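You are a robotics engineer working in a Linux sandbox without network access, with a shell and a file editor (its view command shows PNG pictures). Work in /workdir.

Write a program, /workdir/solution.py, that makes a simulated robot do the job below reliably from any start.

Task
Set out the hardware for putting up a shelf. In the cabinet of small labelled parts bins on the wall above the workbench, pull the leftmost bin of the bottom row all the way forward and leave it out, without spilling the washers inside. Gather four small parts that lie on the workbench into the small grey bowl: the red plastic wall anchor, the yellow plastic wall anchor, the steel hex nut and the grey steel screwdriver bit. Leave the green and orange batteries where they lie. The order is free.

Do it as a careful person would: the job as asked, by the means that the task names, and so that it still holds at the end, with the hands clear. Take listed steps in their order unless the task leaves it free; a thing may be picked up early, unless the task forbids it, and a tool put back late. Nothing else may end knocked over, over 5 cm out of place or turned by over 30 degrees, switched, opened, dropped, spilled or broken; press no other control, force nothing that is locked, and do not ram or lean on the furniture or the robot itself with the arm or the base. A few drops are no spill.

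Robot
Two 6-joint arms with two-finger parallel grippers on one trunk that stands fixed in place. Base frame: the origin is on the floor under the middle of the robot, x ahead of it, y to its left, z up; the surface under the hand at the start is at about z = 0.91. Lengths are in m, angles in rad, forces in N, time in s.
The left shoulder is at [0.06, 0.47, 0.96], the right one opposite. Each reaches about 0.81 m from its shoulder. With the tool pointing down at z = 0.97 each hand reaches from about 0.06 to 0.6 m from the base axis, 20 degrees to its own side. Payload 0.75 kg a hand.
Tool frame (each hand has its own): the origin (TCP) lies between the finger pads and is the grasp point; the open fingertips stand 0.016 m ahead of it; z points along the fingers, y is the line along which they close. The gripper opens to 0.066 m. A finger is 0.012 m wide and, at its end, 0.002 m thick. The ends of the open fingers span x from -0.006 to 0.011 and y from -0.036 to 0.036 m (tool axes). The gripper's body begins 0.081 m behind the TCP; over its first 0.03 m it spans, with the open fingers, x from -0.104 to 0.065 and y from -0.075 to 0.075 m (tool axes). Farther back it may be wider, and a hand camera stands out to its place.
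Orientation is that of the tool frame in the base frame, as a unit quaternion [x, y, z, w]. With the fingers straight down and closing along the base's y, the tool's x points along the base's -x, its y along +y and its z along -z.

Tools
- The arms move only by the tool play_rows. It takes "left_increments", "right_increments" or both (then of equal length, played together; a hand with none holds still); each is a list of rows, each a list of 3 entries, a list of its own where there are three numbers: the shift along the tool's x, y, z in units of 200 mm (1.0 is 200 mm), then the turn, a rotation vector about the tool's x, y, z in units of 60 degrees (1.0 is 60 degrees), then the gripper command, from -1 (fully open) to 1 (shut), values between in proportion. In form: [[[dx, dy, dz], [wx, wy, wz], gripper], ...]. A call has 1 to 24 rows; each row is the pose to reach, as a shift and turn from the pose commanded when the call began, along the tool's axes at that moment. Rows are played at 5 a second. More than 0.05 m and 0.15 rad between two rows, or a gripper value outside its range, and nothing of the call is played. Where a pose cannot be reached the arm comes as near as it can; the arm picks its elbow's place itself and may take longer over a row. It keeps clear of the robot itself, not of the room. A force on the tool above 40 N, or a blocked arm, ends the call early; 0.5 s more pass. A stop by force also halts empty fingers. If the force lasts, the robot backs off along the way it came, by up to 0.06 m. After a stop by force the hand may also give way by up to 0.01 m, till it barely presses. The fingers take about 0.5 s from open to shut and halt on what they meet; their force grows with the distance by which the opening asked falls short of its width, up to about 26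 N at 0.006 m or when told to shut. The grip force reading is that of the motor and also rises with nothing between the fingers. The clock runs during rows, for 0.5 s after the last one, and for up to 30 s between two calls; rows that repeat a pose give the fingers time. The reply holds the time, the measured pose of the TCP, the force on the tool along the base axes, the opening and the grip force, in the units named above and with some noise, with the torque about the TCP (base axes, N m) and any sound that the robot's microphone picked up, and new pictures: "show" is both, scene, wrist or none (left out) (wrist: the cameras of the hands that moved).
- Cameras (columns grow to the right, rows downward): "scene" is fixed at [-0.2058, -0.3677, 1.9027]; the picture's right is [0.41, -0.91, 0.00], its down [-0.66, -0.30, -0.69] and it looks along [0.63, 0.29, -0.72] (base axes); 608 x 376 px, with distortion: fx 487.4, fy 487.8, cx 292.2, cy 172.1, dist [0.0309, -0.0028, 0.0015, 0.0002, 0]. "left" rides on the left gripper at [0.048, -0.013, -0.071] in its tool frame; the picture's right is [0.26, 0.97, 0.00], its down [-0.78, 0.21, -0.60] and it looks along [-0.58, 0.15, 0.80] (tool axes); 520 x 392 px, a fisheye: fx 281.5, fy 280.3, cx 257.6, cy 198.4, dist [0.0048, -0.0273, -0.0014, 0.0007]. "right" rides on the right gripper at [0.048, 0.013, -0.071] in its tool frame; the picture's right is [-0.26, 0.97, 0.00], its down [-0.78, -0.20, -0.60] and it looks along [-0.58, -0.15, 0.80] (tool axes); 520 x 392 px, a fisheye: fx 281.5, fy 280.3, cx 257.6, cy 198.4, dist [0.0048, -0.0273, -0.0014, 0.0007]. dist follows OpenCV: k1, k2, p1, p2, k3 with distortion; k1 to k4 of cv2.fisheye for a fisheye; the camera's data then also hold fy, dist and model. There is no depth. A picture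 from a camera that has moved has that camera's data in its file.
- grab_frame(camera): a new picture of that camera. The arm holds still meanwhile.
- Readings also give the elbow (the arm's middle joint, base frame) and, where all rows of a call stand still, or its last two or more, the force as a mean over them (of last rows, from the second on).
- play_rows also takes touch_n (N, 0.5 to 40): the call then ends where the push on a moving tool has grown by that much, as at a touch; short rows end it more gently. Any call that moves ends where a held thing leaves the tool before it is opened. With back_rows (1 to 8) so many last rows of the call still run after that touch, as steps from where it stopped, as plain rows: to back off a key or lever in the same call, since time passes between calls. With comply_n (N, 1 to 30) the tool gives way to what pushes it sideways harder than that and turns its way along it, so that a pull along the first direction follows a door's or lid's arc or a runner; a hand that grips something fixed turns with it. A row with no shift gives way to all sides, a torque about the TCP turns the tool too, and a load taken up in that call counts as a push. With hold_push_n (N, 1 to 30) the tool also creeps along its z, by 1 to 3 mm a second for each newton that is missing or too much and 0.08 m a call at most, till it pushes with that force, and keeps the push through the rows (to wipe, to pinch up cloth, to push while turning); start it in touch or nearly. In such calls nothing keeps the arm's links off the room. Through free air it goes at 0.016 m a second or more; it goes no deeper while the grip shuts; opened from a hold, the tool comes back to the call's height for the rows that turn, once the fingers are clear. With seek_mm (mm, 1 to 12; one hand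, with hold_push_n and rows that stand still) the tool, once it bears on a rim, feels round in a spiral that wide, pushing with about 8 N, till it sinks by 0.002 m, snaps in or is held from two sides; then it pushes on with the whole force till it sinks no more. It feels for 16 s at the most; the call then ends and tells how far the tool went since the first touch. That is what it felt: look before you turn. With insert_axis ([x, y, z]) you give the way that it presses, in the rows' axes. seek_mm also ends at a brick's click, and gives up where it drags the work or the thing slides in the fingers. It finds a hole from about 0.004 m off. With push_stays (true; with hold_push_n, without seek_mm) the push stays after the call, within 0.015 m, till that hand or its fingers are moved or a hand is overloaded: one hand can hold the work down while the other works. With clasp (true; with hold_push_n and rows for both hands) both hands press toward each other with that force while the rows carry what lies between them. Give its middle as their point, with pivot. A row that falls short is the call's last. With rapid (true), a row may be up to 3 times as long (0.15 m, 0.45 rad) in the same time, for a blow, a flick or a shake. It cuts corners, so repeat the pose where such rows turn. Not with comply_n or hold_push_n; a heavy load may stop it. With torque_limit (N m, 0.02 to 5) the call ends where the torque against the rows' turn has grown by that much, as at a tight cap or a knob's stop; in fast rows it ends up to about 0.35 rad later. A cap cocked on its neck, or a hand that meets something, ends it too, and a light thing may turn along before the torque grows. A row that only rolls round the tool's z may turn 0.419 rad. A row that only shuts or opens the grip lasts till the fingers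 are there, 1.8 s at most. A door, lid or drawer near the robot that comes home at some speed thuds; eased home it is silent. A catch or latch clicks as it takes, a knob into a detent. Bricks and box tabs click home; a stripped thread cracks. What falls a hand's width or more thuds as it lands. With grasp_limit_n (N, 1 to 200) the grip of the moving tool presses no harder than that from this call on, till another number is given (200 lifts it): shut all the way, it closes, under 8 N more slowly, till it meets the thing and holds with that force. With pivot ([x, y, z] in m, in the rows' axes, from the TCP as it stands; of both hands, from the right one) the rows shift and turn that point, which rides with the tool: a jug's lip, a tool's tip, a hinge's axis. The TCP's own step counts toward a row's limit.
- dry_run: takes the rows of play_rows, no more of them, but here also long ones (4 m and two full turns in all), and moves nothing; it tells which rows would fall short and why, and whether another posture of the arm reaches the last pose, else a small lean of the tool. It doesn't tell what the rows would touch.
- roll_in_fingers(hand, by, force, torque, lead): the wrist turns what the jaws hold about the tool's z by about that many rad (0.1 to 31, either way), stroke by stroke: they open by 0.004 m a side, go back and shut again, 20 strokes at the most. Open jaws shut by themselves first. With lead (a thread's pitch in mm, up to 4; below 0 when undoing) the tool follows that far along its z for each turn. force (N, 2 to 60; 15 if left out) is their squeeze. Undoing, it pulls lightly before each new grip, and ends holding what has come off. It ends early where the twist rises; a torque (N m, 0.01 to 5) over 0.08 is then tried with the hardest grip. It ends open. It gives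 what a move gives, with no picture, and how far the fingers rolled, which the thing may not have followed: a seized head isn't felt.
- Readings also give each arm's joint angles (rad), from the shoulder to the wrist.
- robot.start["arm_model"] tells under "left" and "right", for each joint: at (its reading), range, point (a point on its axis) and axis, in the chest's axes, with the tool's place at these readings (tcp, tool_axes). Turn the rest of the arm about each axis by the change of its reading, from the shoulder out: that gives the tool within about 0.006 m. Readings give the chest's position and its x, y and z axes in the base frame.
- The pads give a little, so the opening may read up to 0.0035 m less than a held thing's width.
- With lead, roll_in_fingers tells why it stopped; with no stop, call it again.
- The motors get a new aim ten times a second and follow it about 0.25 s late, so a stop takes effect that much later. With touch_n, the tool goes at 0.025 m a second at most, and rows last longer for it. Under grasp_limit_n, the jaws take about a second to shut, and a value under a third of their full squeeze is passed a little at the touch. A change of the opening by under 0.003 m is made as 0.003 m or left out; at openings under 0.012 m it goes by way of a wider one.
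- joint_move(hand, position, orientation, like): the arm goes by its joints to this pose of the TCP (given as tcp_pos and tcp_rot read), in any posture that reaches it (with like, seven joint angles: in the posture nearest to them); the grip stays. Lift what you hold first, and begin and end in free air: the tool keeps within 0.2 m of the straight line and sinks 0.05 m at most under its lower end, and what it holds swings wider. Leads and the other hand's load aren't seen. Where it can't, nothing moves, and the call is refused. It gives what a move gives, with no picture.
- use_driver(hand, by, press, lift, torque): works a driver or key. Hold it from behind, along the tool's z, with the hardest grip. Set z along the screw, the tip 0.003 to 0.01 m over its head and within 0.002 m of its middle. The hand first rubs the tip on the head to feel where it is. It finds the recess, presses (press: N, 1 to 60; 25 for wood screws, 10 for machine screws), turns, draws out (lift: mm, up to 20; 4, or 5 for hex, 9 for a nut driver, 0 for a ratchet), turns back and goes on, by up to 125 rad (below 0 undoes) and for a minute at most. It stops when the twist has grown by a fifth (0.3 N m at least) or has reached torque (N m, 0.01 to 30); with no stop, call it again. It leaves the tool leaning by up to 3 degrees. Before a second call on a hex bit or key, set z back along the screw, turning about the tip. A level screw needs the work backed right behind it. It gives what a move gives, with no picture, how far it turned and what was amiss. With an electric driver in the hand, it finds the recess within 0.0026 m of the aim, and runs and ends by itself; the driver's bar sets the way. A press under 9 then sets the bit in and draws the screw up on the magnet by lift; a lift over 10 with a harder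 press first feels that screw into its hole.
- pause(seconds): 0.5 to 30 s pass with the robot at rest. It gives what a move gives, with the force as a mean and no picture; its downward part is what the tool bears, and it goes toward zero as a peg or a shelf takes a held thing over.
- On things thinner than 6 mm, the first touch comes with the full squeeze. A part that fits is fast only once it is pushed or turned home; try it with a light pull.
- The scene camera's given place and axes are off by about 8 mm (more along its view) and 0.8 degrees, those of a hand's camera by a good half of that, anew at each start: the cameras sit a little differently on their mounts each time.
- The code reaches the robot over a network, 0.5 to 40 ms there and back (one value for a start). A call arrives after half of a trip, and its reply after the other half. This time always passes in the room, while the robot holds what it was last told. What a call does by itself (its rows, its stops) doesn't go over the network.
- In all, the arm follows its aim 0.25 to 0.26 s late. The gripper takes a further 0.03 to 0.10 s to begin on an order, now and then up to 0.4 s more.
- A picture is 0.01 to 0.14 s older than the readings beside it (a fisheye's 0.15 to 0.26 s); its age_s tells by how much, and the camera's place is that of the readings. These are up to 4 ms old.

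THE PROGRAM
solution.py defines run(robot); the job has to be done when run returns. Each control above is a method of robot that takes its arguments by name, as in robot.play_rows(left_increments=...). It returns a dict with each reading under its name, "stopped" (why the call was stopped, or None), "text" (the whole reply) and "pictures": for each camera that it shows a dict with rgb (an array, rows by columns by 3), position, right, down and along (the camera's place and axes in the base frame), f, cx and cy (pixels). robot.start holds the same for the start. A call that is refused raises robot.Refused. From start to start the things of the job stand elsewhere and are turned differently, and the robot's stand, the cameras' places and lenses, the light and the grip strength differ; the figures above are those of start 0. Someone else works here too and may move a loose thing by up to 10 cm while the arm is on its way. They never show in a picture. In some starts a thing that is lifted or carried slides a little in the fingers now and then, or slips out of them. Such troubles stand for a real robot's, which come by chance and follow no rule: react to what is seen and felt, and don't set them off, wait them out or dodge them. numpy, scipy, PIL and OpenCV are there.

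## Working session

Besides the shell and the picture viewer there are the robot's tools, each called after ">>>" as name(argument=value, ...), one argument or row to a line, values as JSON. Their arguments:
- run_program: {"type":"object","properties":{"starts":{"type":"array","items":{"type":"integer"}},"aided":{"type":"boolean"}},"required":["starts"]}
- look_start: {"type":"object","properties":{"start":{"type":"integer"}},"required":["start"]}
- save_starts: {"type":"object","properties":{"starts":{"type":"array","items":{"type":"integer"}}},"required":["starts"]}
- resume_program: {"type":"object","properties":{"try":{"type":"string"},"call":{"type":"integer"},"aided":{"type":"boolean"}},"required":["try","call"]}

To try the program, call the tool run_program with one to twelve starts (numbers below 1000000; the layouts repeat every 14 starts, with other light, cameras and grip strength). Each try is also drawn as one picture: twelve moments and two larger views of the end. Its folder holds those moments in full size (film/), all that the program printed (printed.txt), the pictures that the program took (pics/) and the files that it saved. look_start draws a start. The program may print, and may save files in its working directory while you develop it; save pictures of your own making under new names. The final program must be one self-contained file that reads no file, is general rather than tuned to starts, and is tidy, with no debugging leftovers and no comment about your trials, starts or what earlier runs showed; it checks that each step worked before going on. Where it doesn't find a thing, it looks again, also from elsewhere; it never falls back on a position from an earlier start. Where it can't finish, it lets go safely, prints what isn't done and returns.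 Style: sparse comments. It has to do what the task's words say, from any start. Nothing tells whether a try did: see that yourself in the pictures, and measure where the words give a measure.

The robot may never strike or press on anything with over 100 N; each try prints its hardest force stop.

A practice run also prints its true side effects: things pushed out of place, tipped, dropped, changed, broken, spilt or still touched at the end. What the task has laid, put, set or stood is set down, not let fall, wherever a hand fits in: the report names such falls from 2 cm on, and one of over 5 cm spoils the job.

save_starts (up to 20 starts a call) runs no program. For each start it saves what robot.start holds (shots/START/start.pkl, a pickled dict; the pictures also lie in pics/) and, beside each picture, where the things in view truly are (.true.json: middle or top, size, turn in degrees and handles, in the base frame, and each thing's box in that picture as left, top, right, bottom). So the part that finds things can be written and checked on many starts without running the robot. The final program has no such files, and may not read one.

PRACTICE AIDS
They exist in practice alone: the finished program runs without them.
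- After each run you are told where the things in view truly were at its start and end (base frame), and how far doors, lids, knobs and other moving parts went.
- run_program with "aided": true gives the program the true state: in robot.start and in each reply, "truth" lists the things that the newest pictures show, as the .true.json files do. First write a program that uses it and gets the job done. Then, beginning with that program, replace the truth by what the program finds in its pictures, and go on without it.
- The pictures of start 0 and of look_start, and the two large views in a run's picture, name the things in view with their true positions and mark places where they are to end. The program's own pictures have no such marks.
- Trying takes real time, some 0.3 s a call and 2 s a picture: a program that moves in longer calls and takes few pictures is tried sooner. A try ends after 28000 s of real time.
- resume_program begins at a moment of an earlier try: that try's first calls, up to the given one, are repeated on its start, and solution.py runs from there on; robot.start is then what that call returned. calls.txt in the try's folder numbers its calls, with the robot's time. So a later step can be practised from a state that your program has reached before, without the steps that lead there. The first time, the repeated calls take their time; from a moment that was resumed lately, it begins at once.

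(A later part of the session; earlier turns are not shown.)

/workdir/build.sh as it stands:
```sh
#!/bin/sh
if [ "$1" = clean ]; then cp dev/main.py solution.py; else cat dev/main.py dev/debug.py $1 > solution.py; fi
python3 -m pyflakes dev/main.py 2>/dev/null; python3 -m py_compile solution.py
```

```bash
cd /workdir && sed -n 260,620p dev/main.py
```

```text
        around = (r > 0.014) & (r < 0.019)
        scores = [mean_over(colour, (r > 0.006) & (r < 0.009)) - alone * (1 - mean_over(plan.free, around))]
    else:
        scores = []
        for a, b in (beyond(cells, kind, yaw) for yaw in yaws):
            sides, ends = (a < 0) & (b > 0.002) & (b < 0.006), (a > 0.005) & (a < 0.01) & (b < 0)
            # Colour that runs on past the ends belongs to an edge or a cord.
            scores.append(mean_over(colour, (a < -0.002) & (b < -0.001)) - 0.6 * mean_over(own, ends)
                          - alone * (1 - mean_over(plan.free, sides + 2.5 * ends)))
    best, turn = np.max(scores, 0), np.argmax(scores, 0)
    return [Sighting(best[at], *refine(plan, kind, plan.xy[at], yaws[turn[at]]))
            for at in plan.peaks(best, least, 0.025)]


def refine(plan, kind, xy, yaw):
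    """A part's centre, and the direction of its length or of a pair of its flats."""
    near = (plan.distance(xy) < kind.length) & (plan.seen > 0)
    cells, depth = plan.xy[near], (plan.tint @ kind.tint)[near]
    for _ in range(4):
        r = np.linalg.norm(cells - xy, axis=1)
        a, b = beyond(cells - xy, kind, yaw)
        inside = r < 0.0135 if kind.hexagon else (a < 0.005) & (b < 0.0025)
        if not inside.any():
            break
        weight = ramp(depth / max(np.percentile(depth[inside], 80), 1e-6), 0.4, 0.7) * inside + 1e-9
        if kind.hexagon:
            weight[r < 0.007] = 1
        xy = np.average(cells, 0, weight)
        order = 6 if kind.hexagon else 2
        yaw = np.angle(np.sum(weight * ((cells - xy) @ [1, 1j]) ** order)) / order
    return xy, yaw


def find_bowl(view, centre, half):
    """Pale grey discs with a round edge of the bowl's width at the height of its rim, best first."""
    plan = Plan(view, centre, half, 0.0015, BOWL_HEIGHT)
    r = np.linalg.norm(offsets(BOWL_RADIUS + 0.01, plan.pitch), axis=2) - BOWL_RADIUS
    grey = plan.likeness(GREY) * ramp(plan.light, -0.7, -0.4)
    inside, around = (mean_over(grey, ring) / np.maximum(mean_over(plan.seen, ring), 0.4)
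                      for ring in ((r > -0.02) & (r < 0), (r > 0.001) & (r < 0.009)))
    circle = heading(np.arange(37) * np.pi / 18).T
    rim, greyness = np.stack([circle[:-1], circle[1:]], 1), np.float32(7 * plan.tint @ GREY)
    bowls = []
    for at in plan.peaks(inside - around, 0.3, 0.1)[:4]:
        fit, hit, clear = fit_edges(plan, greyness, rim, lambda x, points: x[:2] + x[2] * points,
                                    np.r_[plan.xy[at], BOWL_RADIUS], (6, 3, 2))
        if 0.79 < fit[2] / BOWL_RADIUS < 1.15 and hit.mean() > 0.7 * max(clear.mean(), 0.35):
            bowls.append(Rim(hit.mean(), fit[:2], fit[2]))
    return sorted(bowls, key=lambda bowl: -bowl.score)


def find_cabinet(view):
    """The rough pose of the cabinet on the wall ahead, by the dark rails between its rows of bins."""
    pitch, top = 0.003, ROWS * ROW_PITCH
    right, up = np.mgrid[-30:131, -4:65] * pitch
    bins = (up > 0) & (up < top) & (up % ROW_PITCH < BIN_HEIGHT)
    rails = (up > -0.006) & (up < top) & ~bins
    inside, beside = (right > 0) & (right < COLUMNS * COLUMN_PITCH), right < -0.03
    regions = ((rails & inside, 1), (bins & inside, -1), (rails & beside, -0.4), (bins & beside, 0.4),
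               (bins & (right < 0) & (right > -0.007), 0.25), (bins & (right > 0) & (right < 0.01), -0.25))
    kernel = np.float32(sum(weight * region / region.sum() for region, weight in regions))
    wall = offsets(0.45, pitch)[:, 60:-60] @ [[0, -1, 0], [0, 0, 1]]
    best, pose = 0.15, None
    for depth in np.arange(0.16, 0.41, 0.02):
        for roll in np.radians([-5, -2.5, 0, 2.5, 5]):
            points = view.position + [depth, 0, 0] + wall @ Rot.from_rotvec([roll, 0, 0]).as_matrix().T
            rgb, seen = view.sample(points)
            light = np.log(rgb[..., 0] + 5) * seen
            dark = ramp(cv2.morphologyEx(light, cv2.MORPH_BLACKHAT, np.ones((9, 9), np.uint8)), 0.3, 0.9) * seen
            score = cv2.filter2D(dark, -1, kernel, anchor=(4, 30), borderType=cv2.BORDER_CONSTANT)
            at = np.unravel_index(score.argmax(), score.shape)
            if score[at] > best:
                best, pose = score[at], np.r_[points[at], roll, 0, 0]
    return pose


def posed(pose, points):
    return Rot.from_rotvec(pose[3:]).apply(points) + pose[:3]


def cabinet_edges():
    """The cabinet's left side, twice for weight, then the bins' tops and the shaded undersides of their tabs."""
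    sides = [((0, 0, row * ROW_PITCH + BIN_HEIGHT), (0, 0, row * ROW_PITCH)) for row in range(ROWS)]
    top = np.array([(0, -BIN_WIDTH, BIN_HEIGHT), (0, 0, BIN_HEIGHT)])
    tab = TAB_ROOT + np.array([(0, -1, -1), (0, 1, -1), (-2, 1, -1), (-2, -1, -1), (0, -1, -1)]) * TAB_SIZE / 2
    edges = []
    for column, row in np.ndindex(COLUMNS - 1, ROWS):
        corner = [0, -column * COLUMN_PITCH, row * ROW_PITCH]
        edges += [top + corner] + [tab[k:k + 2] + corner for k in range(4 if row else 1)]
    return 2 * sides + edges


def fit_cabinet(view, pose):
    starts = [pose + [x, 0, z, 0, 0, 0] for x, z in ((0, 0), (-0.02, 0), (0.02, 0), (0, 0.015), (0, -0.015))]
    fits = [fit_edges(view, view.light, cabinet_edges(), posed, start, (12, 8, 5, 3, 2)) for start in starts]
    pose, hit, clear = max(fits, key=lambda fit: fit[1].sum())
    if hit.sum() < 0.65 * clear.sum() or hit[:ROWS].sum() < 0.6:
        raise StepFailed("the bins could not be made out")
    return pose


class Arm:
    """Moves the measured pose of one hand, leading each big joint by what its friction holds back."""

    def __init__(self, robot, side):
        self.robot, self.side = robot, side
        self.sign = 1 if side == "left" else -1
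        self.shoulder = np.array([0.06, 0.47 * self.sign, 0.96])
        self.read(robot.start)
        self.home = self.position, self.rotation
        self.lead = np.zeros(3)
        self.width = OPEN
        self.camera_shift = None

    def read(self, reply):
        self.position = np.array(reply[self.side + "_tcp_pos"])
        self.rotation = Rot.from_quat(reply[self.side + "_tcp_rot"]).as_matrix()
        self.force = np.array(reply[self.side + "_contact_force"])
        self.opening = reply[self.side + "_opening"]

    def wrist(self, point, rotation):
        return point - TOOL_LENGTH * rotation[:, 2] - self.shoulder

    def reaches(self, point, rotation, margin=0.0):
        return np.linalg.norm(self.wrist(point, rotation)) < WRIST_REACH - margin

    def joints(self, point, rotation):
        """Turn of the waist, rise of the upper arm, and rise of the forearm against it."""
        x, y, z = wrist = self.wrist(point, rotation)
        bend = np.arccos(min(np.linalg.norm(wrist), 0.6) / (2 * LINK))
        return np.array([np.arctan2(y, x), np.arctan2(z, np.hypot(x, y)) + bend, -2 * bend])

    def forearm(self):
        """The forearm's axes: along it, along the elbow's axis, and upward across it."""
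        waist, upper, elbow = self.joints(self.position, self.rotation)
        return Rot.from_euler("ZY", [waist, -upper - elbow]).as_matrix().T

    def command(self, joints, lead, rotation):
        waist, upper, elbow = joints + lead
        out, up = LINK * (heading(upper) + heading(upper + elbow))
        rotation = Rot.from_euler("ZYZ", [waist, -lead[1] - lead[2], -joints[0]]).as_matrix() @ rotation
        return self.shoulder + np.r_[out * heading(waist), up] + TOOL_LENGTH * rotation[:, 2], rotation

    def azimuth(self, point):
        return np.arctan2(point[1] - self.shoulder[1], point[0] - self.shoulder[0])

    def leaning(self, point, lean, yaw=None):
        azimuth = self.azimuth(point)
        return pointing_down(azimuth if yaw is None else yaw, lean * heading(azimuth))

    def lean(self, point, margin=0.0, heights=(0,)):
        """The least outward lean with which the tool reaches the point, drawn back to each of the heights."""
        for lean in LEANS:
            rotation = self.leaning(point, lean)
            if all(self.reaches(backed(point, rotation, height), rotation, margin) for height in heights):
                break
        return lean

    def facing(self, point, yaw=None):
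        return self.leaning(point, self.lean(point, 0.012), yaw)

    def in_reach(self, point, rotation):
        return rotation if self.reaches(point, rotation) else self.facing(point, np.arctan2(*-rotation[1::-1, 0]))

    def play(self, poses):
        """Go on from the first pose through the others; False if the arm was stopped."""
        for first in range(0, len(poses) - 1, 24):
            origin, axes = poses[first]
            rows = [[((point - origin) @ axes / 0.2).tolist(),
                     (Rot.from_matrix(axes.T @ rotation).as_rotvec() * 3 / np.pi).tolist(),
                     float(1 - 2 * self.width / OPEN)] for point, rotation in poses[first + 1:first + 25]]
            try:
                reply = self.robot.play_rows(**{self.side + "_increments": rows})
            except self.robot.Refused:
                return False
            self.read(reply)
            if reply["stopped"]:
                self.lead = np.array([0, -abs(self.lead[1]), 0])
                return False
        return True

    def move(self, target, rotation=None, width=None, step=0.035, shoulder=True):
        self.width = self.width if width is None else width
        shift = target - self.position
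        turn = np.zeros(3) if rotation is None else Rot.from_matrix(rotation @ self.rotation.T).as_rotvec()
        count = int(max(np.linalg.norm(shift) / step, np.linalg.norm(turn) / 0.12)) + 1
        joints, rotation = self.joints(self.position, self.rotation), self.rotation
        poses = [self.command(joints, self.lead, rotation)]
        for share in np.arange(1, count + 1) / count:
            point, turned = self.position + share * shift, Rot.from_rotvec(share * turn).as_matrix() @ self.rotation
            ahead = self.joints(point, turned)
            if not shoulder:
                ahead[1:] = joints[1], ahead[1] + ahead[2] - joints[1]
            play = PLAY * [1, np.linalg.norm(self.wrist(point, turned)[:2]), 1]
            moving = np.abs(ahead - joints) > 0.0005
            lead = np.where(moving, np.sign(ahead - joints) * play, self.lead * [1, shoulder, 1])
            if np.abs(lead - self.lead).max() > 0.008:
                poses += [self.command(joints, part, rotation) for part in ((self.lead + lead) / 2, lead)]
            joints, self.lead, rotation = ahead, lead, turned
            poses.append(self.command(joints, lead, rotation))
        return self.play(poses)

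    def go(self, *args, **kwargs):
        if not self.move(*args, **kwargs):
            raise StepFailed("the move was cut short")

    def nudge(self, target):
        """A short, exact move. The shoulder, which has most play, rests; the tool leans a little instead."""
        along, axis, _ = self.forearm()
        swing = (target - self.position) @ along / (TOOL_LENGTH * np.cross(axis, self.rotation[:, 2]) @ along)
        rotation = Rot.from_rotvec(np.clip(swing, -0.15, 0.15) * axis).as_matrix() @ self.rotation
        self.go(target, rotation, step=0.005, shoulder=False)

    def lower(self, target):
        """Sink to the target, or till the tool bears lightly on something, and take the push back."""
        stalled = 0.0
        while self.position[2] > target[2] + 0.0005:
            before, step = self.position, 0.0018
            self.nudge(before + np.r_[np.clip(0.7 * (target - before)[:2], -0.002, 0.002), -step])
            stalled = max(0.0, stalled + 0.7 * step - (before - self.position)[2])
            if stalled > (0.0005 if self.force @ self.forearm()[2] > 11 else 0.006):
                self.play([(self.position + rise * UP, self.rotation) for rise in (0, stalled + 0.003)])
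                break

    def rise(self, height):
        """Go straight up, leaning further if the reach requires it."""
        for _ in range(3):
            if self.position[2] < height - 0.012:
                point = np.r_[self.position[:2], height]
                self.move(point, self.in_reach(point, self.rotation), step=0.015)

    def park(self):
        for _ in range(3):
            if np.linalg.norm(self.position - self.home[0]) > 0.04:
                self.rise(HOVER)
                self.move(*self.home)

    def grip(self, width):
        self.width = min(width, OPEN)
        self.play([self.home] * 4)

    def picture(self):
        time.sleep(0.25)
        picture = self.robot.grab_frame(camera=self.side)["pictures"][self.side]
        return View(picture, self.position, self.rotation, self.opening)

    def look(self):
        return self.picture().mount(self.camera_shift)

    def look_down_at(self, aim, width=None):
        height = HOVER - BENCH
        rotation = self.leaning(aim, self.lean(aim, 0.012, (height,)))
        self.go(backed(aim, rotation, height), rotation, width)
        return self.look()

    def look_from(self, stations):
        views = []
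        for x, y, yaw in stations:
            point = np.array([x, y * self.sign, 1.14])
            self.move(point, self.facing(point, -yaw * self.sign), OPEN)
            views.append(self.picture())
        self.park()
        if self.camera_shift is None:
            self.camera_shift = camera_shift(views)
        return [view.mount(self.camera_shift) for view in views]


class Gathering:
    STATIONS = (((0.30, 0.43, 0), (0.29, 0.31, 0), (0.29, 0.19, 0.1), (0.29, 0.08, 0.3)),
                ((0.38, 0.42, 0.2), (0.38, 0.26, 0.3), (0.36, 0.08, 0.7), (0.25, 0.04, 0.2), (0.24, 0.36, -0.2)))
    BEARINGS = np.radians([180, -120, -60, 0, 60, 120])
    BOWL_LEAN, PICK_LEAN = np.radians(25.5), np.radians(40)

    def __init__(self, arms):
        self.arms = arms
        self.bowl, self.slid = None, np.zeros(2)
        self.placed, self.tries = set(), dict.fromkeys(PARTS, 0)

    def run(self):
        """Fetch what lies on the bench till a fresh look finds nothing left; gives what is missing."""
        empty_looks = 0
        for _ in range(7):
            found = self.survey(self.STATIONS[empty_looks % 2])
            if not found and not self.missing():
                break
            if not found or self.bowl is None:
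                empty_looks += 1
                if empty_looks > 2:
                    break
                if empty_looks < 2 or self.bowl is None:
                    continue
                found = {name: [] for name in self.missing()}
            for name, places in found.items():
                self.placed.discard(name)
                self.fetch(name, places)
                self.put_bowl_back()
        return self.missing()

    def missing(self):
        return [name for name in PARTS if name not in self.placed]

    def survey(self, stations):
        for arm in self.arms:
            arm.park()
        views = [view for arm in self.arms for view in arm.look_from(stations)]
        looks = [(Plan(view, view.position + [0.12, 0, 0], 0.26, 0.00125),
                  find_bowl(view, view.position + [0.1, 0, 0], 0.27)) for view in views]
        bowls = [rim for _, rims in looks for rim in rims if self.within_reach(rim.xy)]
        self.bowl = max(bowls, key=lambda rim: rim.score).xy if bowls else None
        found = {}
        for name, kind in PARTS.items():
            for part in self.on_bench(looks, name, 0.75 if name in self.placed else kind.least):
                if all(np.linalg.norm(part.xy - xy) > 0.05 for xy in found.get(name, [])):
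                    found.setdefault(name, []).append(part.xy)
        return found

    def within_reach(self, xy):
        return min(arm.lean(np.r_[xy, BENCH + 0.07]) for arm in self.arms) < self.PICK_LEAN

    def on_bench(self, looks, name, least):
        """Sightings of the part, best first. One that is not in the open is sought right beside the bowl."""
        seen = [part for plan, _ in looks for part in find_parts(plan, name, least) if self.within_reach(part.xy)
                and (self.bowl is None or np.linalg.norm(part.xy - self.bowl) > 0.045)]
        if not seen and name not in self.placed:
            seen = [part for plan, rims in looks for rim in rims for part in find_parts(plan.without(rim), name, 0.5)
                    if 0.028 < np.linalg.norm(part.xy - rim.xy) < 0.09]
        return sorted(seen, key=lambda part: -part.score)

    def fetch(self, name, places):
        """Try the places, then those all round the bowl: a fallen part may hide under its rim."""
        bearings = list(self.BEARINGS)
        while (places or bearings) and self.tries[name] < 10:
            xy = places.pop(0) if places else self.bowl + BOWL_RADIUS * heading(bearings.pop(0))
            arm, direct = self.choose_arm(xy)
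            self.take_turn(arm)
            try:
                spot = None if direct else self.handover_spot(arm)
                part, plan = self.hover(arm, name, xy)
                if part is None:
                    continue
                wrong_arm = np.linalg.norm(part.xy - xy) > 0.02 and self.choose_arm(part.xy) != (arm, direct)
                xy = part.xy
                if not wrong_arm and not self.make_room(xy):
                    self.pick(arm, name, part, plan)
                    if direct and self.put_in_bowl(arm, name):
                        self.placed.add(name)
                        return
                    xy = self.set_down(arm, spot)
                places.insert(0, xy)
            except StepFailed as trouble:
                print(f"{name}: {trouble}")
                places.insert(0, self.recover(arm, xy))
                bearings = list(self.BEARINGS)
            self.tries[name] += 1

    def take_turn(self, arm):
        for other in self.arms:
            if other is not arm:
                other.park()
        return arm
```

```bash
cd /workdir && sed -n 620,965p dev/main.py; cat dev/debug.py
```

```text
    def bowl_lean(self, arm):
        return arm.lean(np.r_[self.bowl, BENCH + 0.03], heights=(0, CARRY - BENCH - 0.03))

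    def choose_arm(self, xy):
        """The arm to pick with, and whether it also reaches into the bowl."""
        leans = {arm: arm.lean(np.r_[xy, BENCH + 0.07]) for arm in self.arms}
        by_reach = sorted(self.arms, key=lambda arm: np.linalg.norm(xy - arm.shoulder[:2]))
        for arm in by_reach:
            if self.serves_bowl(arm) and leans[arm] <= max(np.radians(14), leans[by_reach[0]]):
                return arm, True
        return by_reach[0], False

    def serves_bowl(self, arm):
        return self.bowl_lean(arm) <= max(self.BOWL_LEAN, min(map(self.bowl_lean, self.arms)))

    def hover(self, arm, name, xy):
        arm.rise(CARRY)
        if np.linalg.norm(xy - self.bowl) > 0.1:
            view = arm.look_down_at(np.r_[xy, BENCH], OPEN)
        else:
            view = self.look_under_rim(arm, np.arctan2(*(xy - self.bowl)[::-1]))
        plan = Plan(view, xy, 0.17, 0.001)
        parts = self.on_bench([(plan, self.follow_bowl(view))], name, PARTS[name].least - 0.05)
        return (parts[0] if parts else None), plan

    def look_under_rim(self, arm, bearing):
        """Roll the hand till the bowl shows between the fingers, and back, clear of the wrist's stops."""
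        point = np.r_[self.bowl + 0.11 * heading(bearing), CARRY]
        rotation = arm.facing(point)
        aim = (np.r_[self.bowl, BENCH] - point) @ rotation
        roll = np.clip(np.arctan2(aim[1], -aim[0]), -2.6, 2.6)
        arm.go(point, rotation, OPEN)
        arm.go(point, arm.facing(point, arm.azimuth(point) + roll))
        view = arm.look()
        arm.go(point, rotation)
        return view

    def follow_bowl(self, view):
        rims = find_bowl(view, self.bowl, 0.19)
        if rims:
            self.bowl = rims[0].xy
        return rims

    def make_room(self, xy):
        """Slide the bowl aside, mostly along the bench's edge, if it is too near the part; True if it was tried."""

        def cost(shift):
            total = self.slid + shift
            too_far = max(0, np.linalg.norm(total) - 0.06, abs(total[0]) - 0.036)
            too_near = max(0, 0.097 - np.linalg.norm(self.bowl + shift - xy))
            return np.linalg.norm(shift) + 3 * too_near + 10 * too_far + (shift @ (xy - self.bowl) > 0)

        shift = min(offsets(0.06, 0.004).reshape(-1, 2), key=cost)
        if np.linalg.norm(shift) < 0.013:
            return False
        self.slide_bowl(shift)
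        return True

    def put_bowl_back(self):
        for _ in range(2):
            if np.linalg.norm(self.slid) > 0.018:
                self.slide_bowl(-self.slid)

    def slide_bowl(self, shift):
        """Pinch the nearer side of the rim, in line with the shift so that the bowl does not turn."""
        arm = self.take_turn(min(self.arms, key=self.bowl_lean))
        azimuth = arm.azimuth(self.bowl)
        across = wrap(np.arctan2(shift[1], shift[0]) - azimuth, np.pi)
        inward = heading(azimuth + across)

        def rim(moved=0):
            return np.r_[self.bowl + moved - (BOWL_RADIUS - 0.004) * inward, BENCH + BOWL_HEIGHT]

        lean = max(arm.lean(rim(moved), 0.01, (0, 0.05)) for moved in (0, shift)) * heading(azimuth)
        rotation = pointing_down(azimuth + wrap(across + np.pi / 2, np.pi), lean + 0.15 * inward)
        arm.rise(CARRY)
        if not arm.move(backed(rim(), rotation, 0.05), rotation, 0.036):
            return
        self.follow_bowl(arm.look())
        before = self.bowl
        if arm.move(backed(rim(), rotation, 0.03), rotation, step=0.008) and arm.move(rim(), rotation, step=0.006):
            arm.grip(0)
            arm.move(arm.position + np.r_[shift, 0], step=0.004)
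            arm.grip(0.036)
            self.bowl = before + shift
        arm.move(backed(arm.position, rotation, 0.05), step=0.008)
        self.follow_bowl(arm.look())
        self.slid = self.slid + self.bowl - before

    def grasp_rotation(self, arm, kind, part, plan, gap):
        """The most upright grasp in reach that keeps the fingers off the bowl and other things."""
        period = np.pi / 3 if kind.hexagon else np.pi
        azimuth = arm.azimuth(part.xy)
        yaws = azimuth + wrap(part.yaw - azimuth + period * np.arange(round(np.pi / period)), np.pi)
        outline = [(TIP_NEAR, KNEE), (TIP_FAR, SPINE), (TIP_FAR, FINGER[-1]), (TIP_NEAR, FINGER[6])]
        fingers = np.vstack([finger_points(along_edges(outline)[0], side, gap) for side in (-1, 1)]) - FINGERTIP
        a, b = beyond(plan.xy - part.xy, kind, part.yaw)
        clutter = blur(plan.taken * ((a > 0.003) | (b > 0.003)), 2)

        def cost(yaw, lean):
            rotation = pointing_down(yaw, lean)
            if not arm.reaches(np.r_[part.xy, BENCH + 0.05] - rotation @ FINGERTIP, rotation):
                return np.inf
            points = fingers @ rotation.T + np.r_[part.xy, 0]
            low = points[points[:, 2] < BOWL_HEIGHT + 0.005]
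            in_bowl = max(0, BOWL_RADIUS + 0.006 - np.linalg.norm(low[:, :2] - self.bowl, axis=1).min())
            cells = np.clip(np.int32((low[:, :2] - plan.xy[0, 0]) / plan.pitch), 0, len(clutter) - 1)
            in_clutter = np.average(clutter[cells[:, 0], cells[:, 1]], weights=1 + 2 * (low[:, 2] < 0.018))
            return (6 * np.linalg.norm(lean) + 6 * abs(rotation[2, 1]) + 0.3 * abs(yaw - azimuth)
                    + 800 * in_bowl + 8 * in_clutter)

        most = arm.lean(np.r_[part.xy, BENCH + 0.07]) + 0.45
        leans = [lean for lean in offsets(0.7, 0.05).reshape(-1, 2) if np.linalg.norm(lean) < most]
        options = [(yaw, lean) for yaw in yaws for lean in leans]
        return pointing_down(*min(options, key=lambda option: cost(*option)))

    def pick(self, arm, name, part, plan):
        kind = PARTS[name]
        gap = kind.width + 0.016
        rotation = self.grasp_rotation(arm, kind, part, plan, gap)
        tips = np.vstack([finger_points([TIP_NEAR, TIP_FAR], side, gap) for side in (-1, 1)])
        contact = BENCH - (tips @ rotation[2]).min()

        def above(xy, height):
            return np.r_[xy - (rotation @ (FINGERTIP - 0.004 * UP))[:2], contact + height]

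        start = above(part.xy, 0.085)
        arm.go(start, arm.in_reach(start, rotation), gap)
        for height, step in ((0.05, 0.012), (0.024, 0.008)):
            arm.go(above(part.xy, height), rotation, step=step)
            part = self.sight(arm, name, part)
            if part is None:
                raise StepFailed("it no longer lies under the hand")
        for _ in range(3):
            arm.nudge(above(part.xy, 0.014))
            arm.nudge(above(part.xy, 0.008))
            arm.lower(above(part.xy, -0.008))
            part = self.sight(arm, name, part) or part
            off = np.abs((above(part.xy, 0) - arm.position) * [1, 1, 0] @ rotation)
            if off[0] < max(0.0035, kind.length / 6) and off[1] < 0.0055 and arm.position[2] < contact + 0.007:
                break
            arm.nudge(arm.position + 0.018 * UP)
        if abs(rotation[2, 1]) > 0.1 and not kind.hexagon:
            # Closing lifts the lower finger of a tilted hand off the bench.
            arm.grip(0.013)
            arm.lower(arm.position - 0.006 * UP)
        arm.grip(0)
        if not kind.held[0] < arm.opening < kind.held[1]:
            arm.grip(gap)
            raise StepFailed("the grasp missed")
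        arm.rise(CARRY)
        self.check_held(arm)

    @staticmethod
    def sight(arm, name, part):
        """The part from close by, if it still lies as it did."""
        for seen in find_parts(Plan(arm.look(), part.xy, 0.055, 0.0006), name, 0.35, alone=0.7):
            turned = not PARTS[name].hexagon and abs(wrap(seen.yaw - part.yaw, np.pi)) > 0.35
            if np.linalg.norm(seen.xy - part.xy) < 0.025 and not turned:
                return seen
        return None

    @staticmethod
    def check_held(arm):
        if arm.opening < 0.002:
            raise StepFailed("it slipped from the fingers")

    def put_in_bowl(self, arm, name):
        """False, with the part still held, if the bowl has gone beyond this arm's reach."""
        kind = PARTS[name]
        for _ in range(5):
            if not self.serves_bowl(arm):
                return False
            expected, rotation = self.bowl, arm.leaning(self.bowl, self.bowl_lean(arm))
            depth = BENCH + BOWL_FLOOR + 0.006 + 0.003 * len(self.placed)
            offset = depth * UP - rotation @ (FINGERTIP - [0, kind.beside, 0])

            def inside(height):
                return backed(np.r_[self.bowl, 0] + offset, rotation, height)

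            arm.go(inside(CARRY - offset[2]), rotation, step=0.025)
            self.check_held(arm)
            if not self.follow_bowl(arm.look()):
                self.seek_bowl(arm)
                continue
            if np.linalg.norm(self.bowl - expected) > 0.025:
                continue
            expected = self.bowl
            arm.go(inside(0.05), rotation, step=0.012)
            self.follow_bowl(arm.look())
            if np.linalg.norm(self.bowl - expected) > 0.015:
                arm.rise(CARRY)
                continue
            arm.go(inside(0.02), rotation, step=0.008)
            arm.nudge(inside(0.008))
            arm.lower(inside(0))
            self.check_held(arm)
            arm.grip(arm.opening + 0.012)
            arm.move(backed(arm.position, rotation, CARRY - arm.position[2]), step=0.015)
            return True
        raise StepFailed("the bowl was not found")

    def seek_bowl(self, arm):
        """Look from higher up and at several distances: the fingers hide what lies further out."""
        for further in (0, 0.08, -0.08):
            aim = np.r_[self.bowl + further * heading(arm.azimuth(self.bowl)), BENCH + BOWL_HEIGHT]
            if self.follow_bowl(arm.look_down_at(aim)):
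                return

    def handover_spot(self, arm):
        """A bare place on the bench that both arms reach."""
        point = np.array([0.33, 0.02 * arm.sign, HOVER + 0.03])
        arm.rise(CARRY)
        arm.go(point, arm.facing(point, -0.3 * arm.sign))
        view = arm.look()
        self.follow_bowl(view)
        plan = Plan(view, np.array([0.34, 0.0]), 0.16, 0.002)
        bare = np.uint8(blur(plan.free, 1) > 0.6) * (plan.distance(self.bowl) > BOWL_RADIUS + 0.02)
        room = np.minimum(cv2.distanceTransform(np.pad(bare, 1), cv2.DIST_L2, 5)[1:-1, 1:-1] * plan.pitch, 0.045)
        stretch = np.max([plan.distance(each.shoulder[:2]) for each in self.arms], axis=0)
        score = room - np.maximum(stretch - 0.56, 0) - 0.01 * stretch
        return plan.xy[np.unravel_index(score.argmax(), score.shape)]

    def set_down(self, arm, spot):
        spot = self.handover_spot(arm) if spot is None else spot
        rotation = arm.facing(np.r_[spot, BENCH + 0.06], -0.5 * arm.sign)
        place = np.r_[spot, BENCH] - rotation @ FINGERTIP
        start = np.r_[place[:2], CARRY]
        arm.go(start, arm.facing(start, -0.5 * arm.sign), step=0.025)
        arm.go(place + 0.024 * UP, rotation, step=0.012)
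        arm.nudge(place + 0.012 * UP)
        arm.lower(place - 0.005 * UP)
        arm.grip(arm.opening + 0.014)
        arm.rise(CARRY)
        return spot

    def recover(self, arm, xy):
        """Free the hand after a failed step; gives the place to look for the part."""
        held = arm.width == 0
        arm.rise(CARRY)
        for _ in range(3 if held and arm.opening > 0.002 else 0):
            try:
                return self.set_down(arm, None)
            except StepFailed:
                arm.rise(CARRY)
        return arm.position[:2] if held else xy


class BinPull:
    # A flatter tool would line up with the forearm, where the wrist cannot follow.
    LOOKING, PULLING = (pointing_down(0, (tilt, 0)) for tilt in np.radians([60, 75]))

    def __init__(self, arms):
        self.arms = arms
        self.out = 0.0

    def run(self):
        for arm in self.arms:
            pulled = any(self.try_from(arm, y * arm.sign) for y in (0.47, 0.58, 0.33, 0.18))
            arm.park()
            if pulled:
                return True
        return False

    def try_from(self, arm, y):
        for _ in range(3):
            try:
                pose = self.look_for_cabinet(arm, y)
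                if pose is None:
                    break
                self.draw(arm, self.take_tab(arm, pose))
                self.let_go(arm)
                return True
            except StepFailed as trouble:
                print(f"bin: {trouble}")
                self.let_go(arm)
        return False

    def look_for_cabinet(self, arm, y):
        for _ in range(3):
            arm.go(np.array([0.5, y, 1.19]), self.LOOKING, OPEN)
            pose = find_cabinet(arm.look())
            if pose is None or abs(pose[1] - 0.015 - y) < 0.02:
                return pose
            y = pose[1] - 0.015
            if not arm.reaches(np.array([0.5, y, 1.19]), self.LOOKING):
                return None
        return pose

    def take_tab(self, arm, pose):
        """Grip the tab by its sides, moving only forward; gives the tool's x for the shut bin."""
        tool = self.PULLING

        def before_tab(back, left=0.0):
            tips = Rot.from_rotvec(pose[3:]).inv().apply(arm.position + tool @ FINGERTIP - pose[:3])
            return arm.position + TAB_ROOT + [-back - self.out, left, 0] - tips

        arm.go(before_tab(max(0.11 - self.out, 0.06), 0.012), tool, step=0.03)
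        pose = fit_cabinet(arm.look(), pose)
        arm.go(before_tab(0.045, 0.006), tool, step=0.012)
        pose = fit_cabinet(arm.look(), pose)
        target = before_tab(0.007)
        for back in (0.02, 0.01, 0.004, 0):
            if (target - arm.position)[0] > back + 0.0015:
                arm.move(target - [back, 0, 0], tool, 0.05, step=0.004)
        arm.grip(0)
        if not 0.02 < arm.opening < 0.033:
            raise StepFailed("the tab is not between the fingers")
        return arm.position[0] + self.out

    def draw(self, arm, shut):
        """Pull along the runners till the bin comes to its stop."""
        drag, strain = [], 0.0
        for _ in range(40):
            before = arm.position[0]
            left = BIN_TRAVEL - (shut - before)
            self.out = max(self.out, BIN_TRAVEL - left - 0.01)
            step = 0.012 if 0.022 < left < BIN_TRAVEL - 0.003 else 0.0015
            moved = arm.move(arm.position - [step, 0, 0], step=0.004)
            if arm.opening < 0.02:
                raise StepFailed("the tab slipped from the fingers")
            drag.append(arm.force[0])
            strain = max(0.0, strain + 0.6 * step - (before - arm.position[0]))
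            if left < 0.012 and (not moved or strain > 0.0005 and drag[-1] > np.median(drag[-7:]) + 5):
                return
            if not moved:
                break
        raise StepFailed("it does not come all the way")

    def let_go(self, arm):
        arm.grip(0.05)
        arm.move(arm.position + [-0.03, 0, 0.003], step=0.008)
        arm.move(np.array([0.5, arm.position[1], 1.19]), self.LOOKING, OPEN, step=0.02)


def run(robot):
    arms = [Arm(robot, side) for side in ("right", "left")]
    missing = Gathering(arms).run()
    pulled = BinPull(arms).run()
    for name in missing:
        print(f"Not done: the {name} is not known to be in the bowl.")
    if not pulled:
        print("Not done: the bin is not pulled all the way out.")
    if pulled and not missing:
        print("Done: the four parts are in the bowl and the bin is out.")


import pickle as _pk, sys as _sys, time as _tm, traceback as _tb
np.set_printoptions(precision=4, suppress=True, linewidth=200)
_F = open('log.txt', 'w'); _P = []; _N = [0]
def _log(*a): print(*a, file=_F, flush=True)
def _who():
    f = _sys._getframe(2); n = []
    while f and len(n) < 3:
        if f.f_code.co_name not in ('go', 'move', '_w', '<listcomp>', 'look', 'nudge'): n.append(f.f_code.co_name)
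        f = f.f_back
    return '<'.join(n[:2])
_move, _picture, _run = Arm.play, Arm.picture, run
class _R:
    def __init__(s, r): s.r = r; s.start = r.start; s.Refused = r.Refused; s.last = r.start
    def play_rows(s, **k): _N[0] += 1; s.last = s.r.play_rows(**k); return s.last
    def grab_frame(s, **k): _N[0] += 1; s.pic = s.r.grab_frame(**k); return s.pic
def _m(s, *a, **k):
    ok = _move(s, *a, **k); L = s.robot.last
    _log(_N[0], s.side[0], _who(), 't%.0f' % L['time_s'], (s.position * 1000).round(1), 'e', ((s.position - getattr(s, '_t', s.position)) * 1000).round(1), 'L', np.sign(s.lead).astype(int), 'lean %.0f d%.0f' % (np.degrees(np.arccos(min(1, -s.rotation[2, 2]))), 1000 * np.linalg.norm(s.wrist(s.position, s.rotation))), 'F', np.round(s.forearm() @ s.force).astype(int), s.opening,
         '' if ok else 'STOP ' + str(L['stopped'])[:150], *['SHORT ' + l[:150] for l in L['text'].split('\n') if 'reach' in l], *[l[:100] for l in L['text'].split('\n') if 'sound' in l or 'microph' in l])
    return ok
def _p(s):
    v = _picture(s)
    _P.append(dict(tag=_who(), cam=s.side, pic=s.robot.pic['pictures'][s.side], truth=s.robot.pic.get('truth'), pose=(s.position, s.rotation, s.opening), shift=s.camera_shift))
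    _log(_N[0], 'PIC', len(_P) - 1, _who(), list(s.robot.pic) if len(_P) == 1 else ''); return v
_mv = Arm.move
def _w(s, t, *a, **k):
    s._t = t; return _mv(s, t, *a, **k)
Arm.play, Arm.picture, Arm.move = _m, _p, _w
def _spy(name, show):
    f = globals()[name]
    def _w(*a, **k):
        r = f(*a, **k); t = show(r, *a)
        if t: _log('   ', name, t)
        return r
    globals()[name] = _w
_spy('find_parts', lambda r, p, n, *l: r and n + ' ' + '; '.join('%.2f %s %.0f' % (s.score, (s.xy * 1000).round(1), np.degrees(s.yaw)) for s in r))
_spy('find_bowl', lambda r, *a: r and '; '.join('%.2f %s' % (s.score, (s.xy * 1000).round(1)) for s in r))
_spy('camera_shift', lambda r, *a: str((r * 1000).round(1)))
_spy('find_cabinet', lambda r, *a: str(r))
_spy('fit_edges', lambda r, *a: '%s hit %.1f of %.1f' % (r[0], r[1].sum(), r[2].sum()))
_print = print
def print(*a, **k):
    _print(*a, **k)
    if 'file' not in k: _log('PRINT', *a)
def run(robot):
    try:
        _run(_R(robot))
    finally:
        _pk.dump(_P, open('log.pkl', 'wb'))
```

```bash
cd /workdir && ./build.sh && wc -l solution.py
```

```text
1016 solution.py
```

>>> run_program(
  starts=[2015,2008,2013],
  aided=false,
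)

```text
start 2015: the program ran to its end; ended at 319 s after 241 calls; force stops 0; side effects: none; picture: runs/030_start2015/film.png
truly, at the start (base frame, m): grommets drawer middle [0.826, -0.574, 1.146], slid to 0.0 (shut 0.0, open 0.09); wall anchor middle [0.372, -0.007, 0.914], turned -94.0 degrees; small bowl middle [0.376, -0.16, 0.937], turned 167.0 degrees; wall anchor middle [0.353, 0.219, 0.914], turned -55.0 degrees; hex nut middle [0.357, -0.287, 0.914], turned 117.0 degrees; driver bit middle [0.411, -0.269, 0.914], turned 138.0 degrees; dehydrator dial middle [0.528, 0.48, 1.12], turned to 0.0 degrees (shut 0.0, open 120.0); left bracket screw head middle [0.38, -0.75, 0.97], turned to 0.0 degrees (shut 0.0, open 360.0); AA battery middle [0.508, -0.331, 0.917], turned -16.0 degrees; AA battery middle [0.471, -0.28, 0.917], turned -66.0 degrees; top drying tray middle [0.642, 0.58, 1.029], slid to 0.0 (shut 0.0, open 0.2); empty can middle [0.635, -0.52, 0.975], turned -110.0 degrees; AA battery middle [0.519, -0.241, 0.917], turned 147.0 degrees; middle drying tray middle [0.642, 0.58, 0.967], slid to 0.0 (shut 0.0, open 0.2); empty can middle [0.635, -0.61, 0.975], turned 30.0 degrees; food dehydrator middle [0.685, 0.58, 1.01], turned -90.0 degrees
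truly, at the end (base frame, m): grommets drawer middle [0.736, -0.574, 1.146], slid to 0.09 (shut 0.0, open 0.09); wall anchor middle [0.383, -0.167, 0.929], turned -42.0 degrees; small bowl middle [0.376, -0.16, 0.937], turned 167.0 degrees; wall anchor middle [0.372, -0.155, 0.927], turned 142.0 degrees; hex nut middle [0.382, -0.165, 0.921], turned 137.0 degrees; driver bit middle [0.369, -0.155, 0.92], turned -41.0 degrees; dehydrator dial middle [0.528, 0.48, 1.12], turned to 0.0 degrees (shut 0.0, open 120.0); left bracket screw head middle [0.38, -0.75, 0.97], turned to 0.0 degrees (shut 0.0, open 360.0); AA battery middle [0.508, -0.331, 0.917], turned -16.0 degrees; AA battery middle [0.471, -0.28, 0.917], turned -66.0 degrees; top drying tray middle [0.642, 0.58, 1.029], slid to 0.0 (shut 0.0, open 0.2); empty can middle [0.635, -0.52, 0.975], turned -110.0 degrees; middle bracket screw head middle [0.38, -0.81, 0.97], turned to 0.0 degrees (shut 0.0, open 360.0); middle drying tray middle [0.642, 0.58, 0.967], slid to 0.0 (shut 0.0, open 0.2); AA battery middle [0.519, -0.241, 0.917], turned 147.0 degrees; empty can middle [0.635, -0.61, 0.975], turned 30.0 degrees
truly, parts that move: grommets drawer slides from 0 (shut) to 90 (open) mm: 0 at the start, 0 to 90 on the way, 90 at the end; dehydrator dial turns from 0 (shut) to 120 (open) degrees: 0 at the start, 0 to 0 on the way, 0 at the end; left bracket screw head turns from 0 (shut) to 360 (open) degrees: 0 at the start, 0 to 0 on the way, 0 at the end; top drying tray slides from 0 (shut) to 200 (open) mm: 0 at the start, 0 to 0 on the way, 0 at the end; middle drying tray slides from 0 (shut) to 200 (open) mm: 0 at the start, 0 to 0 on the way, 0 at the end; test key slides from 0 (shut) to 2 (open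) mm: -0 at the start, -0 to -0 on the way, -0 at the end; workbench top drawer slides from 0 (shut) to 420 (open) mm: 0 at the start, 0 to 0 on the way, 0 at the end; bottom drying tray slides from 0 (shut) to 200 (open) mm: 0 at the start, 0 to 0 on the way, 0 at the end
Done: the four parts are in the bowl and the bin is out.

start 2008: the program ran to its end; ended at 448 s after 343 calls; force stops 1, the hardest at 40 N; side effects: none; picture: runs/030_start2008/film.png
truly, at the start (base frame, m): grommets drawer middle [0.826, -0.574, 1.146], slid to 0.0 (shut 0.0, open 0.09); wall anchor middle [0.402, 0.01, 0.914], turned -105.0 degrees; small bowl middle [0.364, -0.116, 0.937], turned -83.0 degrees; wall anchor middle [0.382, 0.101, 0.914], turned 137.0 degrees; hex nut middle [0.378, -0.43, 0.914], turned -85.0 degrees; driver bit middle [0.393, -0.218, 0.914], turned -99.0 degrees; dehydrator dial middle [0.528, 0.48, 1.12], turned to 0.0 degrees (shut 0.0, open 120.0); left bracket screw head middle [0.38, -0.75, 0.97], turned to 0.0 degrees (shut 0.0, open 360.0); AA battery middle [0.508, -0.331, 0.917], turned -16.0 degrees; AA battery middle [0.471, -0.28, 0.917], turned -66.0 degrees; top drying tray middle [0.642, 0.58, 1.029], slid to 0.0 (shut 0.0, open 0.2); empty can middle [0.635, -0.52, 0.975], turned -110.0 degrees; AA battery middle [0.519, -0.241, 0.917], turned 147.0 degrees; empty can middle [0.635, -0.61, 0.975], turned 30.0 degrees; middle drying tray middle [0.642, 0.58, 0.967], slid to 0.0 (shut 0.0, open 0.2); food dehydrator middle [0.685, 0.58, 1.01], turned -90.0 degrees
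truly, at the end (base frame, m): grommets drawer middle [0.736, -0.574, 1.146], slid to 0.09 (shut 0.0, open 0.09); wall anchor middle [0.371, -0.122, 0.929], turned 49.0 degrees; small bowl middle [0.364, -0.116, 0.937], turned -83.0 degrees; wall anchor middle [0.344, -0.108, 0.921], turned 141.0 degrees; hex nut middle [0.364, -0.126, 0.921], turned -38.0 degrees; driver bit middle [0.356, -0.112, 0.92], turned -41.0 degrees; dehydrator dial middle [0.528, 0.48, 1.12], turned to 0.0 degrees (shut 0.0, open 120.0); left bracket screw head middle [0.38, -0.75, 0.97], turned to 0.0 degrees (shut 0.0, open 360.0); AA battery middle [0.508, -0.331, 0.917], turned -16.0 degrees; left bracket screw middle [0.38, -0.75, 0.96], slid to 0.0 (shut 0.0, open 0.016); AA battery middle [0.471, -0.28, 0.917], turned -66.0 degrees; top drying tray middle [0.642, 0.58, 1.029], slid to 0.0 (shut 0.0, open 0.2); empty can middle [0.635, -0.52, 0.975], turned -110.0 degrees; AA battery middle [0.519, -0.241, 0.917], turned 147.0 degrees; middle bracket screw middle [0.38, -0.81, 0.96], slid to 0.0 (shut 0.0, open 0.016); middle drying tray middle [0.642, 0.58, 0.967], slid to 0.0 (shut 0.0, open 0.2)
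truly, parts that move: grommets drawer slides from 0 (shut) to 90 (open) mm: 0 at the start, 0 to 90 on the way, 90 at the end; dehydrator dial turns from 0 (shut) to 120 (open) degrees: 0 at the start, 0 to 0 on the way, 0 at the end; left bracket screw head turns from 0 (shut) to 360 (open) degrees: 0 at the start, 0 to 0 on the way, 0 at the end; top drying tray slides from 0 (shut) to 200 (open) mm: 0 at the start, 0 to 0 on the way, 0 at the end; middle drying tray slides from 0 (shut) to 200 (open) mm: 0 at the start, 0 to 0 on the way, 0 at the end; test key slides from 0 (shut) to 2 (open) mm: -0 at the start, -0 to -0 on the way, -0 at the end; left bracket screw slides from 0 (shut) to 16 (open) mm: 0 at the start, 0 to 0 on the way, 0 at the end; middle bracket screw slides from 0 (shut) to 16 (open) mm: 0 at the start, 0 to 0 on the way, 0 at the end
red anchor: the grasp missed
red anchor: the grasp missed
Done: the four parts are in the bowl and the bin is out.

start 2013: the program ran to its end; ended at 280 s after 204 calls; force stops 0; side effects: none; picture: runs/030_start2013/film.png
truly, at the start (base frame, m): grommets drawer middle [0.826, -0.474, 1.146], slid to 0.0 (shut 0.0, open 0.09); wall anchor middle [0.289, 0.094, 0.914], turned 98.0 degrees; small bowl middle [0.368, -0.021, 0.937], turned 32.0 degrees; wall anchor middle [0.413, 0.246, 0.914], turned -149.0 degrees; hex nut middle [0.448, -0.231, 0.914], turned -33.0 degrees; driver bit middle [0.296, -0.177, 0.914], turned -89.0 degrees; dehydrator dial middle [0.528, 0.58, 1.12], turned to 0.0 degrees (shut 0.0, open 120.0); middle bracket screw head middle [0.38, -0.71, 0.97], turned to 0.0 degrees (shut 0.0, open 360.0); empty can middle [0.635, -0.51, 0.975],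 turned 30.0 degrees; empty can middle [0.635, -0.42, 0.975], turned -110.0 degrees; AA battery middle [0.508, -0.231, 0.917], turned -16.0 degrees; AA battery middle [0.471, -0.18, 0.917], turned -66.0 degrees; top drying tray middle [0.642, 0.68, 1.029], slid to 0.0 (shut 0.0, open 0.2); recycling crate middle [0.68, -0.51, 0.97], turned -90.0 degrees; middle drying tray middle [0.642, 0.68, 0.967], slid to 0.0 (shut 0.0, open 0.2)
truly, at the end (base frame, m): grommets drawer middle [0.736, -0.474, 1.146], slid to 0.09 (shut 0.0, open 0.09); wall anchor middle [0.351, -0.022, 0.925], turned 10.0 degrees; small bowl middle [0.368, -0.021, 0.937], turned 33.0 degrees; wall anchor middle [0.364, -0.008, 0.925], turned -155.0 degrees; hex nut middle [0.376, -0.032, 0.921], turned -10.0 degrees; driver bit middle [0.363, -0.022, 0.92], turned -35.0 degrees; dehydrator dial middle [0.528, 0.58, 1.12], turned to 0.0 degrees (shut 0.0, open 120.0); left bracket screw head middle [0.38, -0.65, 0.97], turned to 0.0 degrees (shut 0.0, open 360.0); middle bracket screw head middle [0.38, -0.71, 0.97], turned to 0.0 degrees (shut 0.0, open 360.0); right bracket screw head middle [0.38, -0.77, 0.954], turned to 0.0 degrees (shut 0.0, open 360.0); empty can middle [0.635, -0.51, 0.975], turned 30.0 degrees; empty can middle [0.635, -0.42, 0.975], turned -110.0 degrees; AA battery middle [0.508, -0.231, 0.917], turned -16.0 degrees; AA battery middle [0.471, -0.18, 0.917], turned -66.0 degrees; top drying tray middle [0.642, 0.68, 1.029], slid to 0.0 (shut 0.0, open 0.2); recycling crate middle [0.68, -0.51, 0.97], turned -90.0 degrees
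truly, parts that move: grommets drawer slides from 0 (shut) to 90 (open) mm: 0 at the start, 0 to 90 on the way, 90 at the end; dehydrator dial turns from 0 (shut) to 120 (open) degrees: 0 at the start, 0 to 0 on the way, 0 at the end; middle bracket screw head turns from 0 (shut) to 360 (open) degrees: 0 at the start, 0 to 0 on the way, 0 at the end; top drying tray slides from 0 (shut) to 200 (open) mm: 0 at the start, 0 to 0 on the way, 0 at the end; middle drying tray slides from 0 (shut) to 200 (open) mm: 0 at the start, 0 to 0 on the way, 0 at the end; right bracket screw head turns from 0 (shut) to 360 (open) degrees: 0 at the start, 0 to 0 on the way, 0 at the end; test key slides from 0 (shut) to 2 (open) mm: -0 at the start, -0 to -0 on the way, -0 at the end; workbench top drawer slides from 0 (shut) to 420 (open) mm: 0 at the start, 0 to 0 on the way, 0 at the end
Done: the four parts are in the bowl and the bin is out.
```

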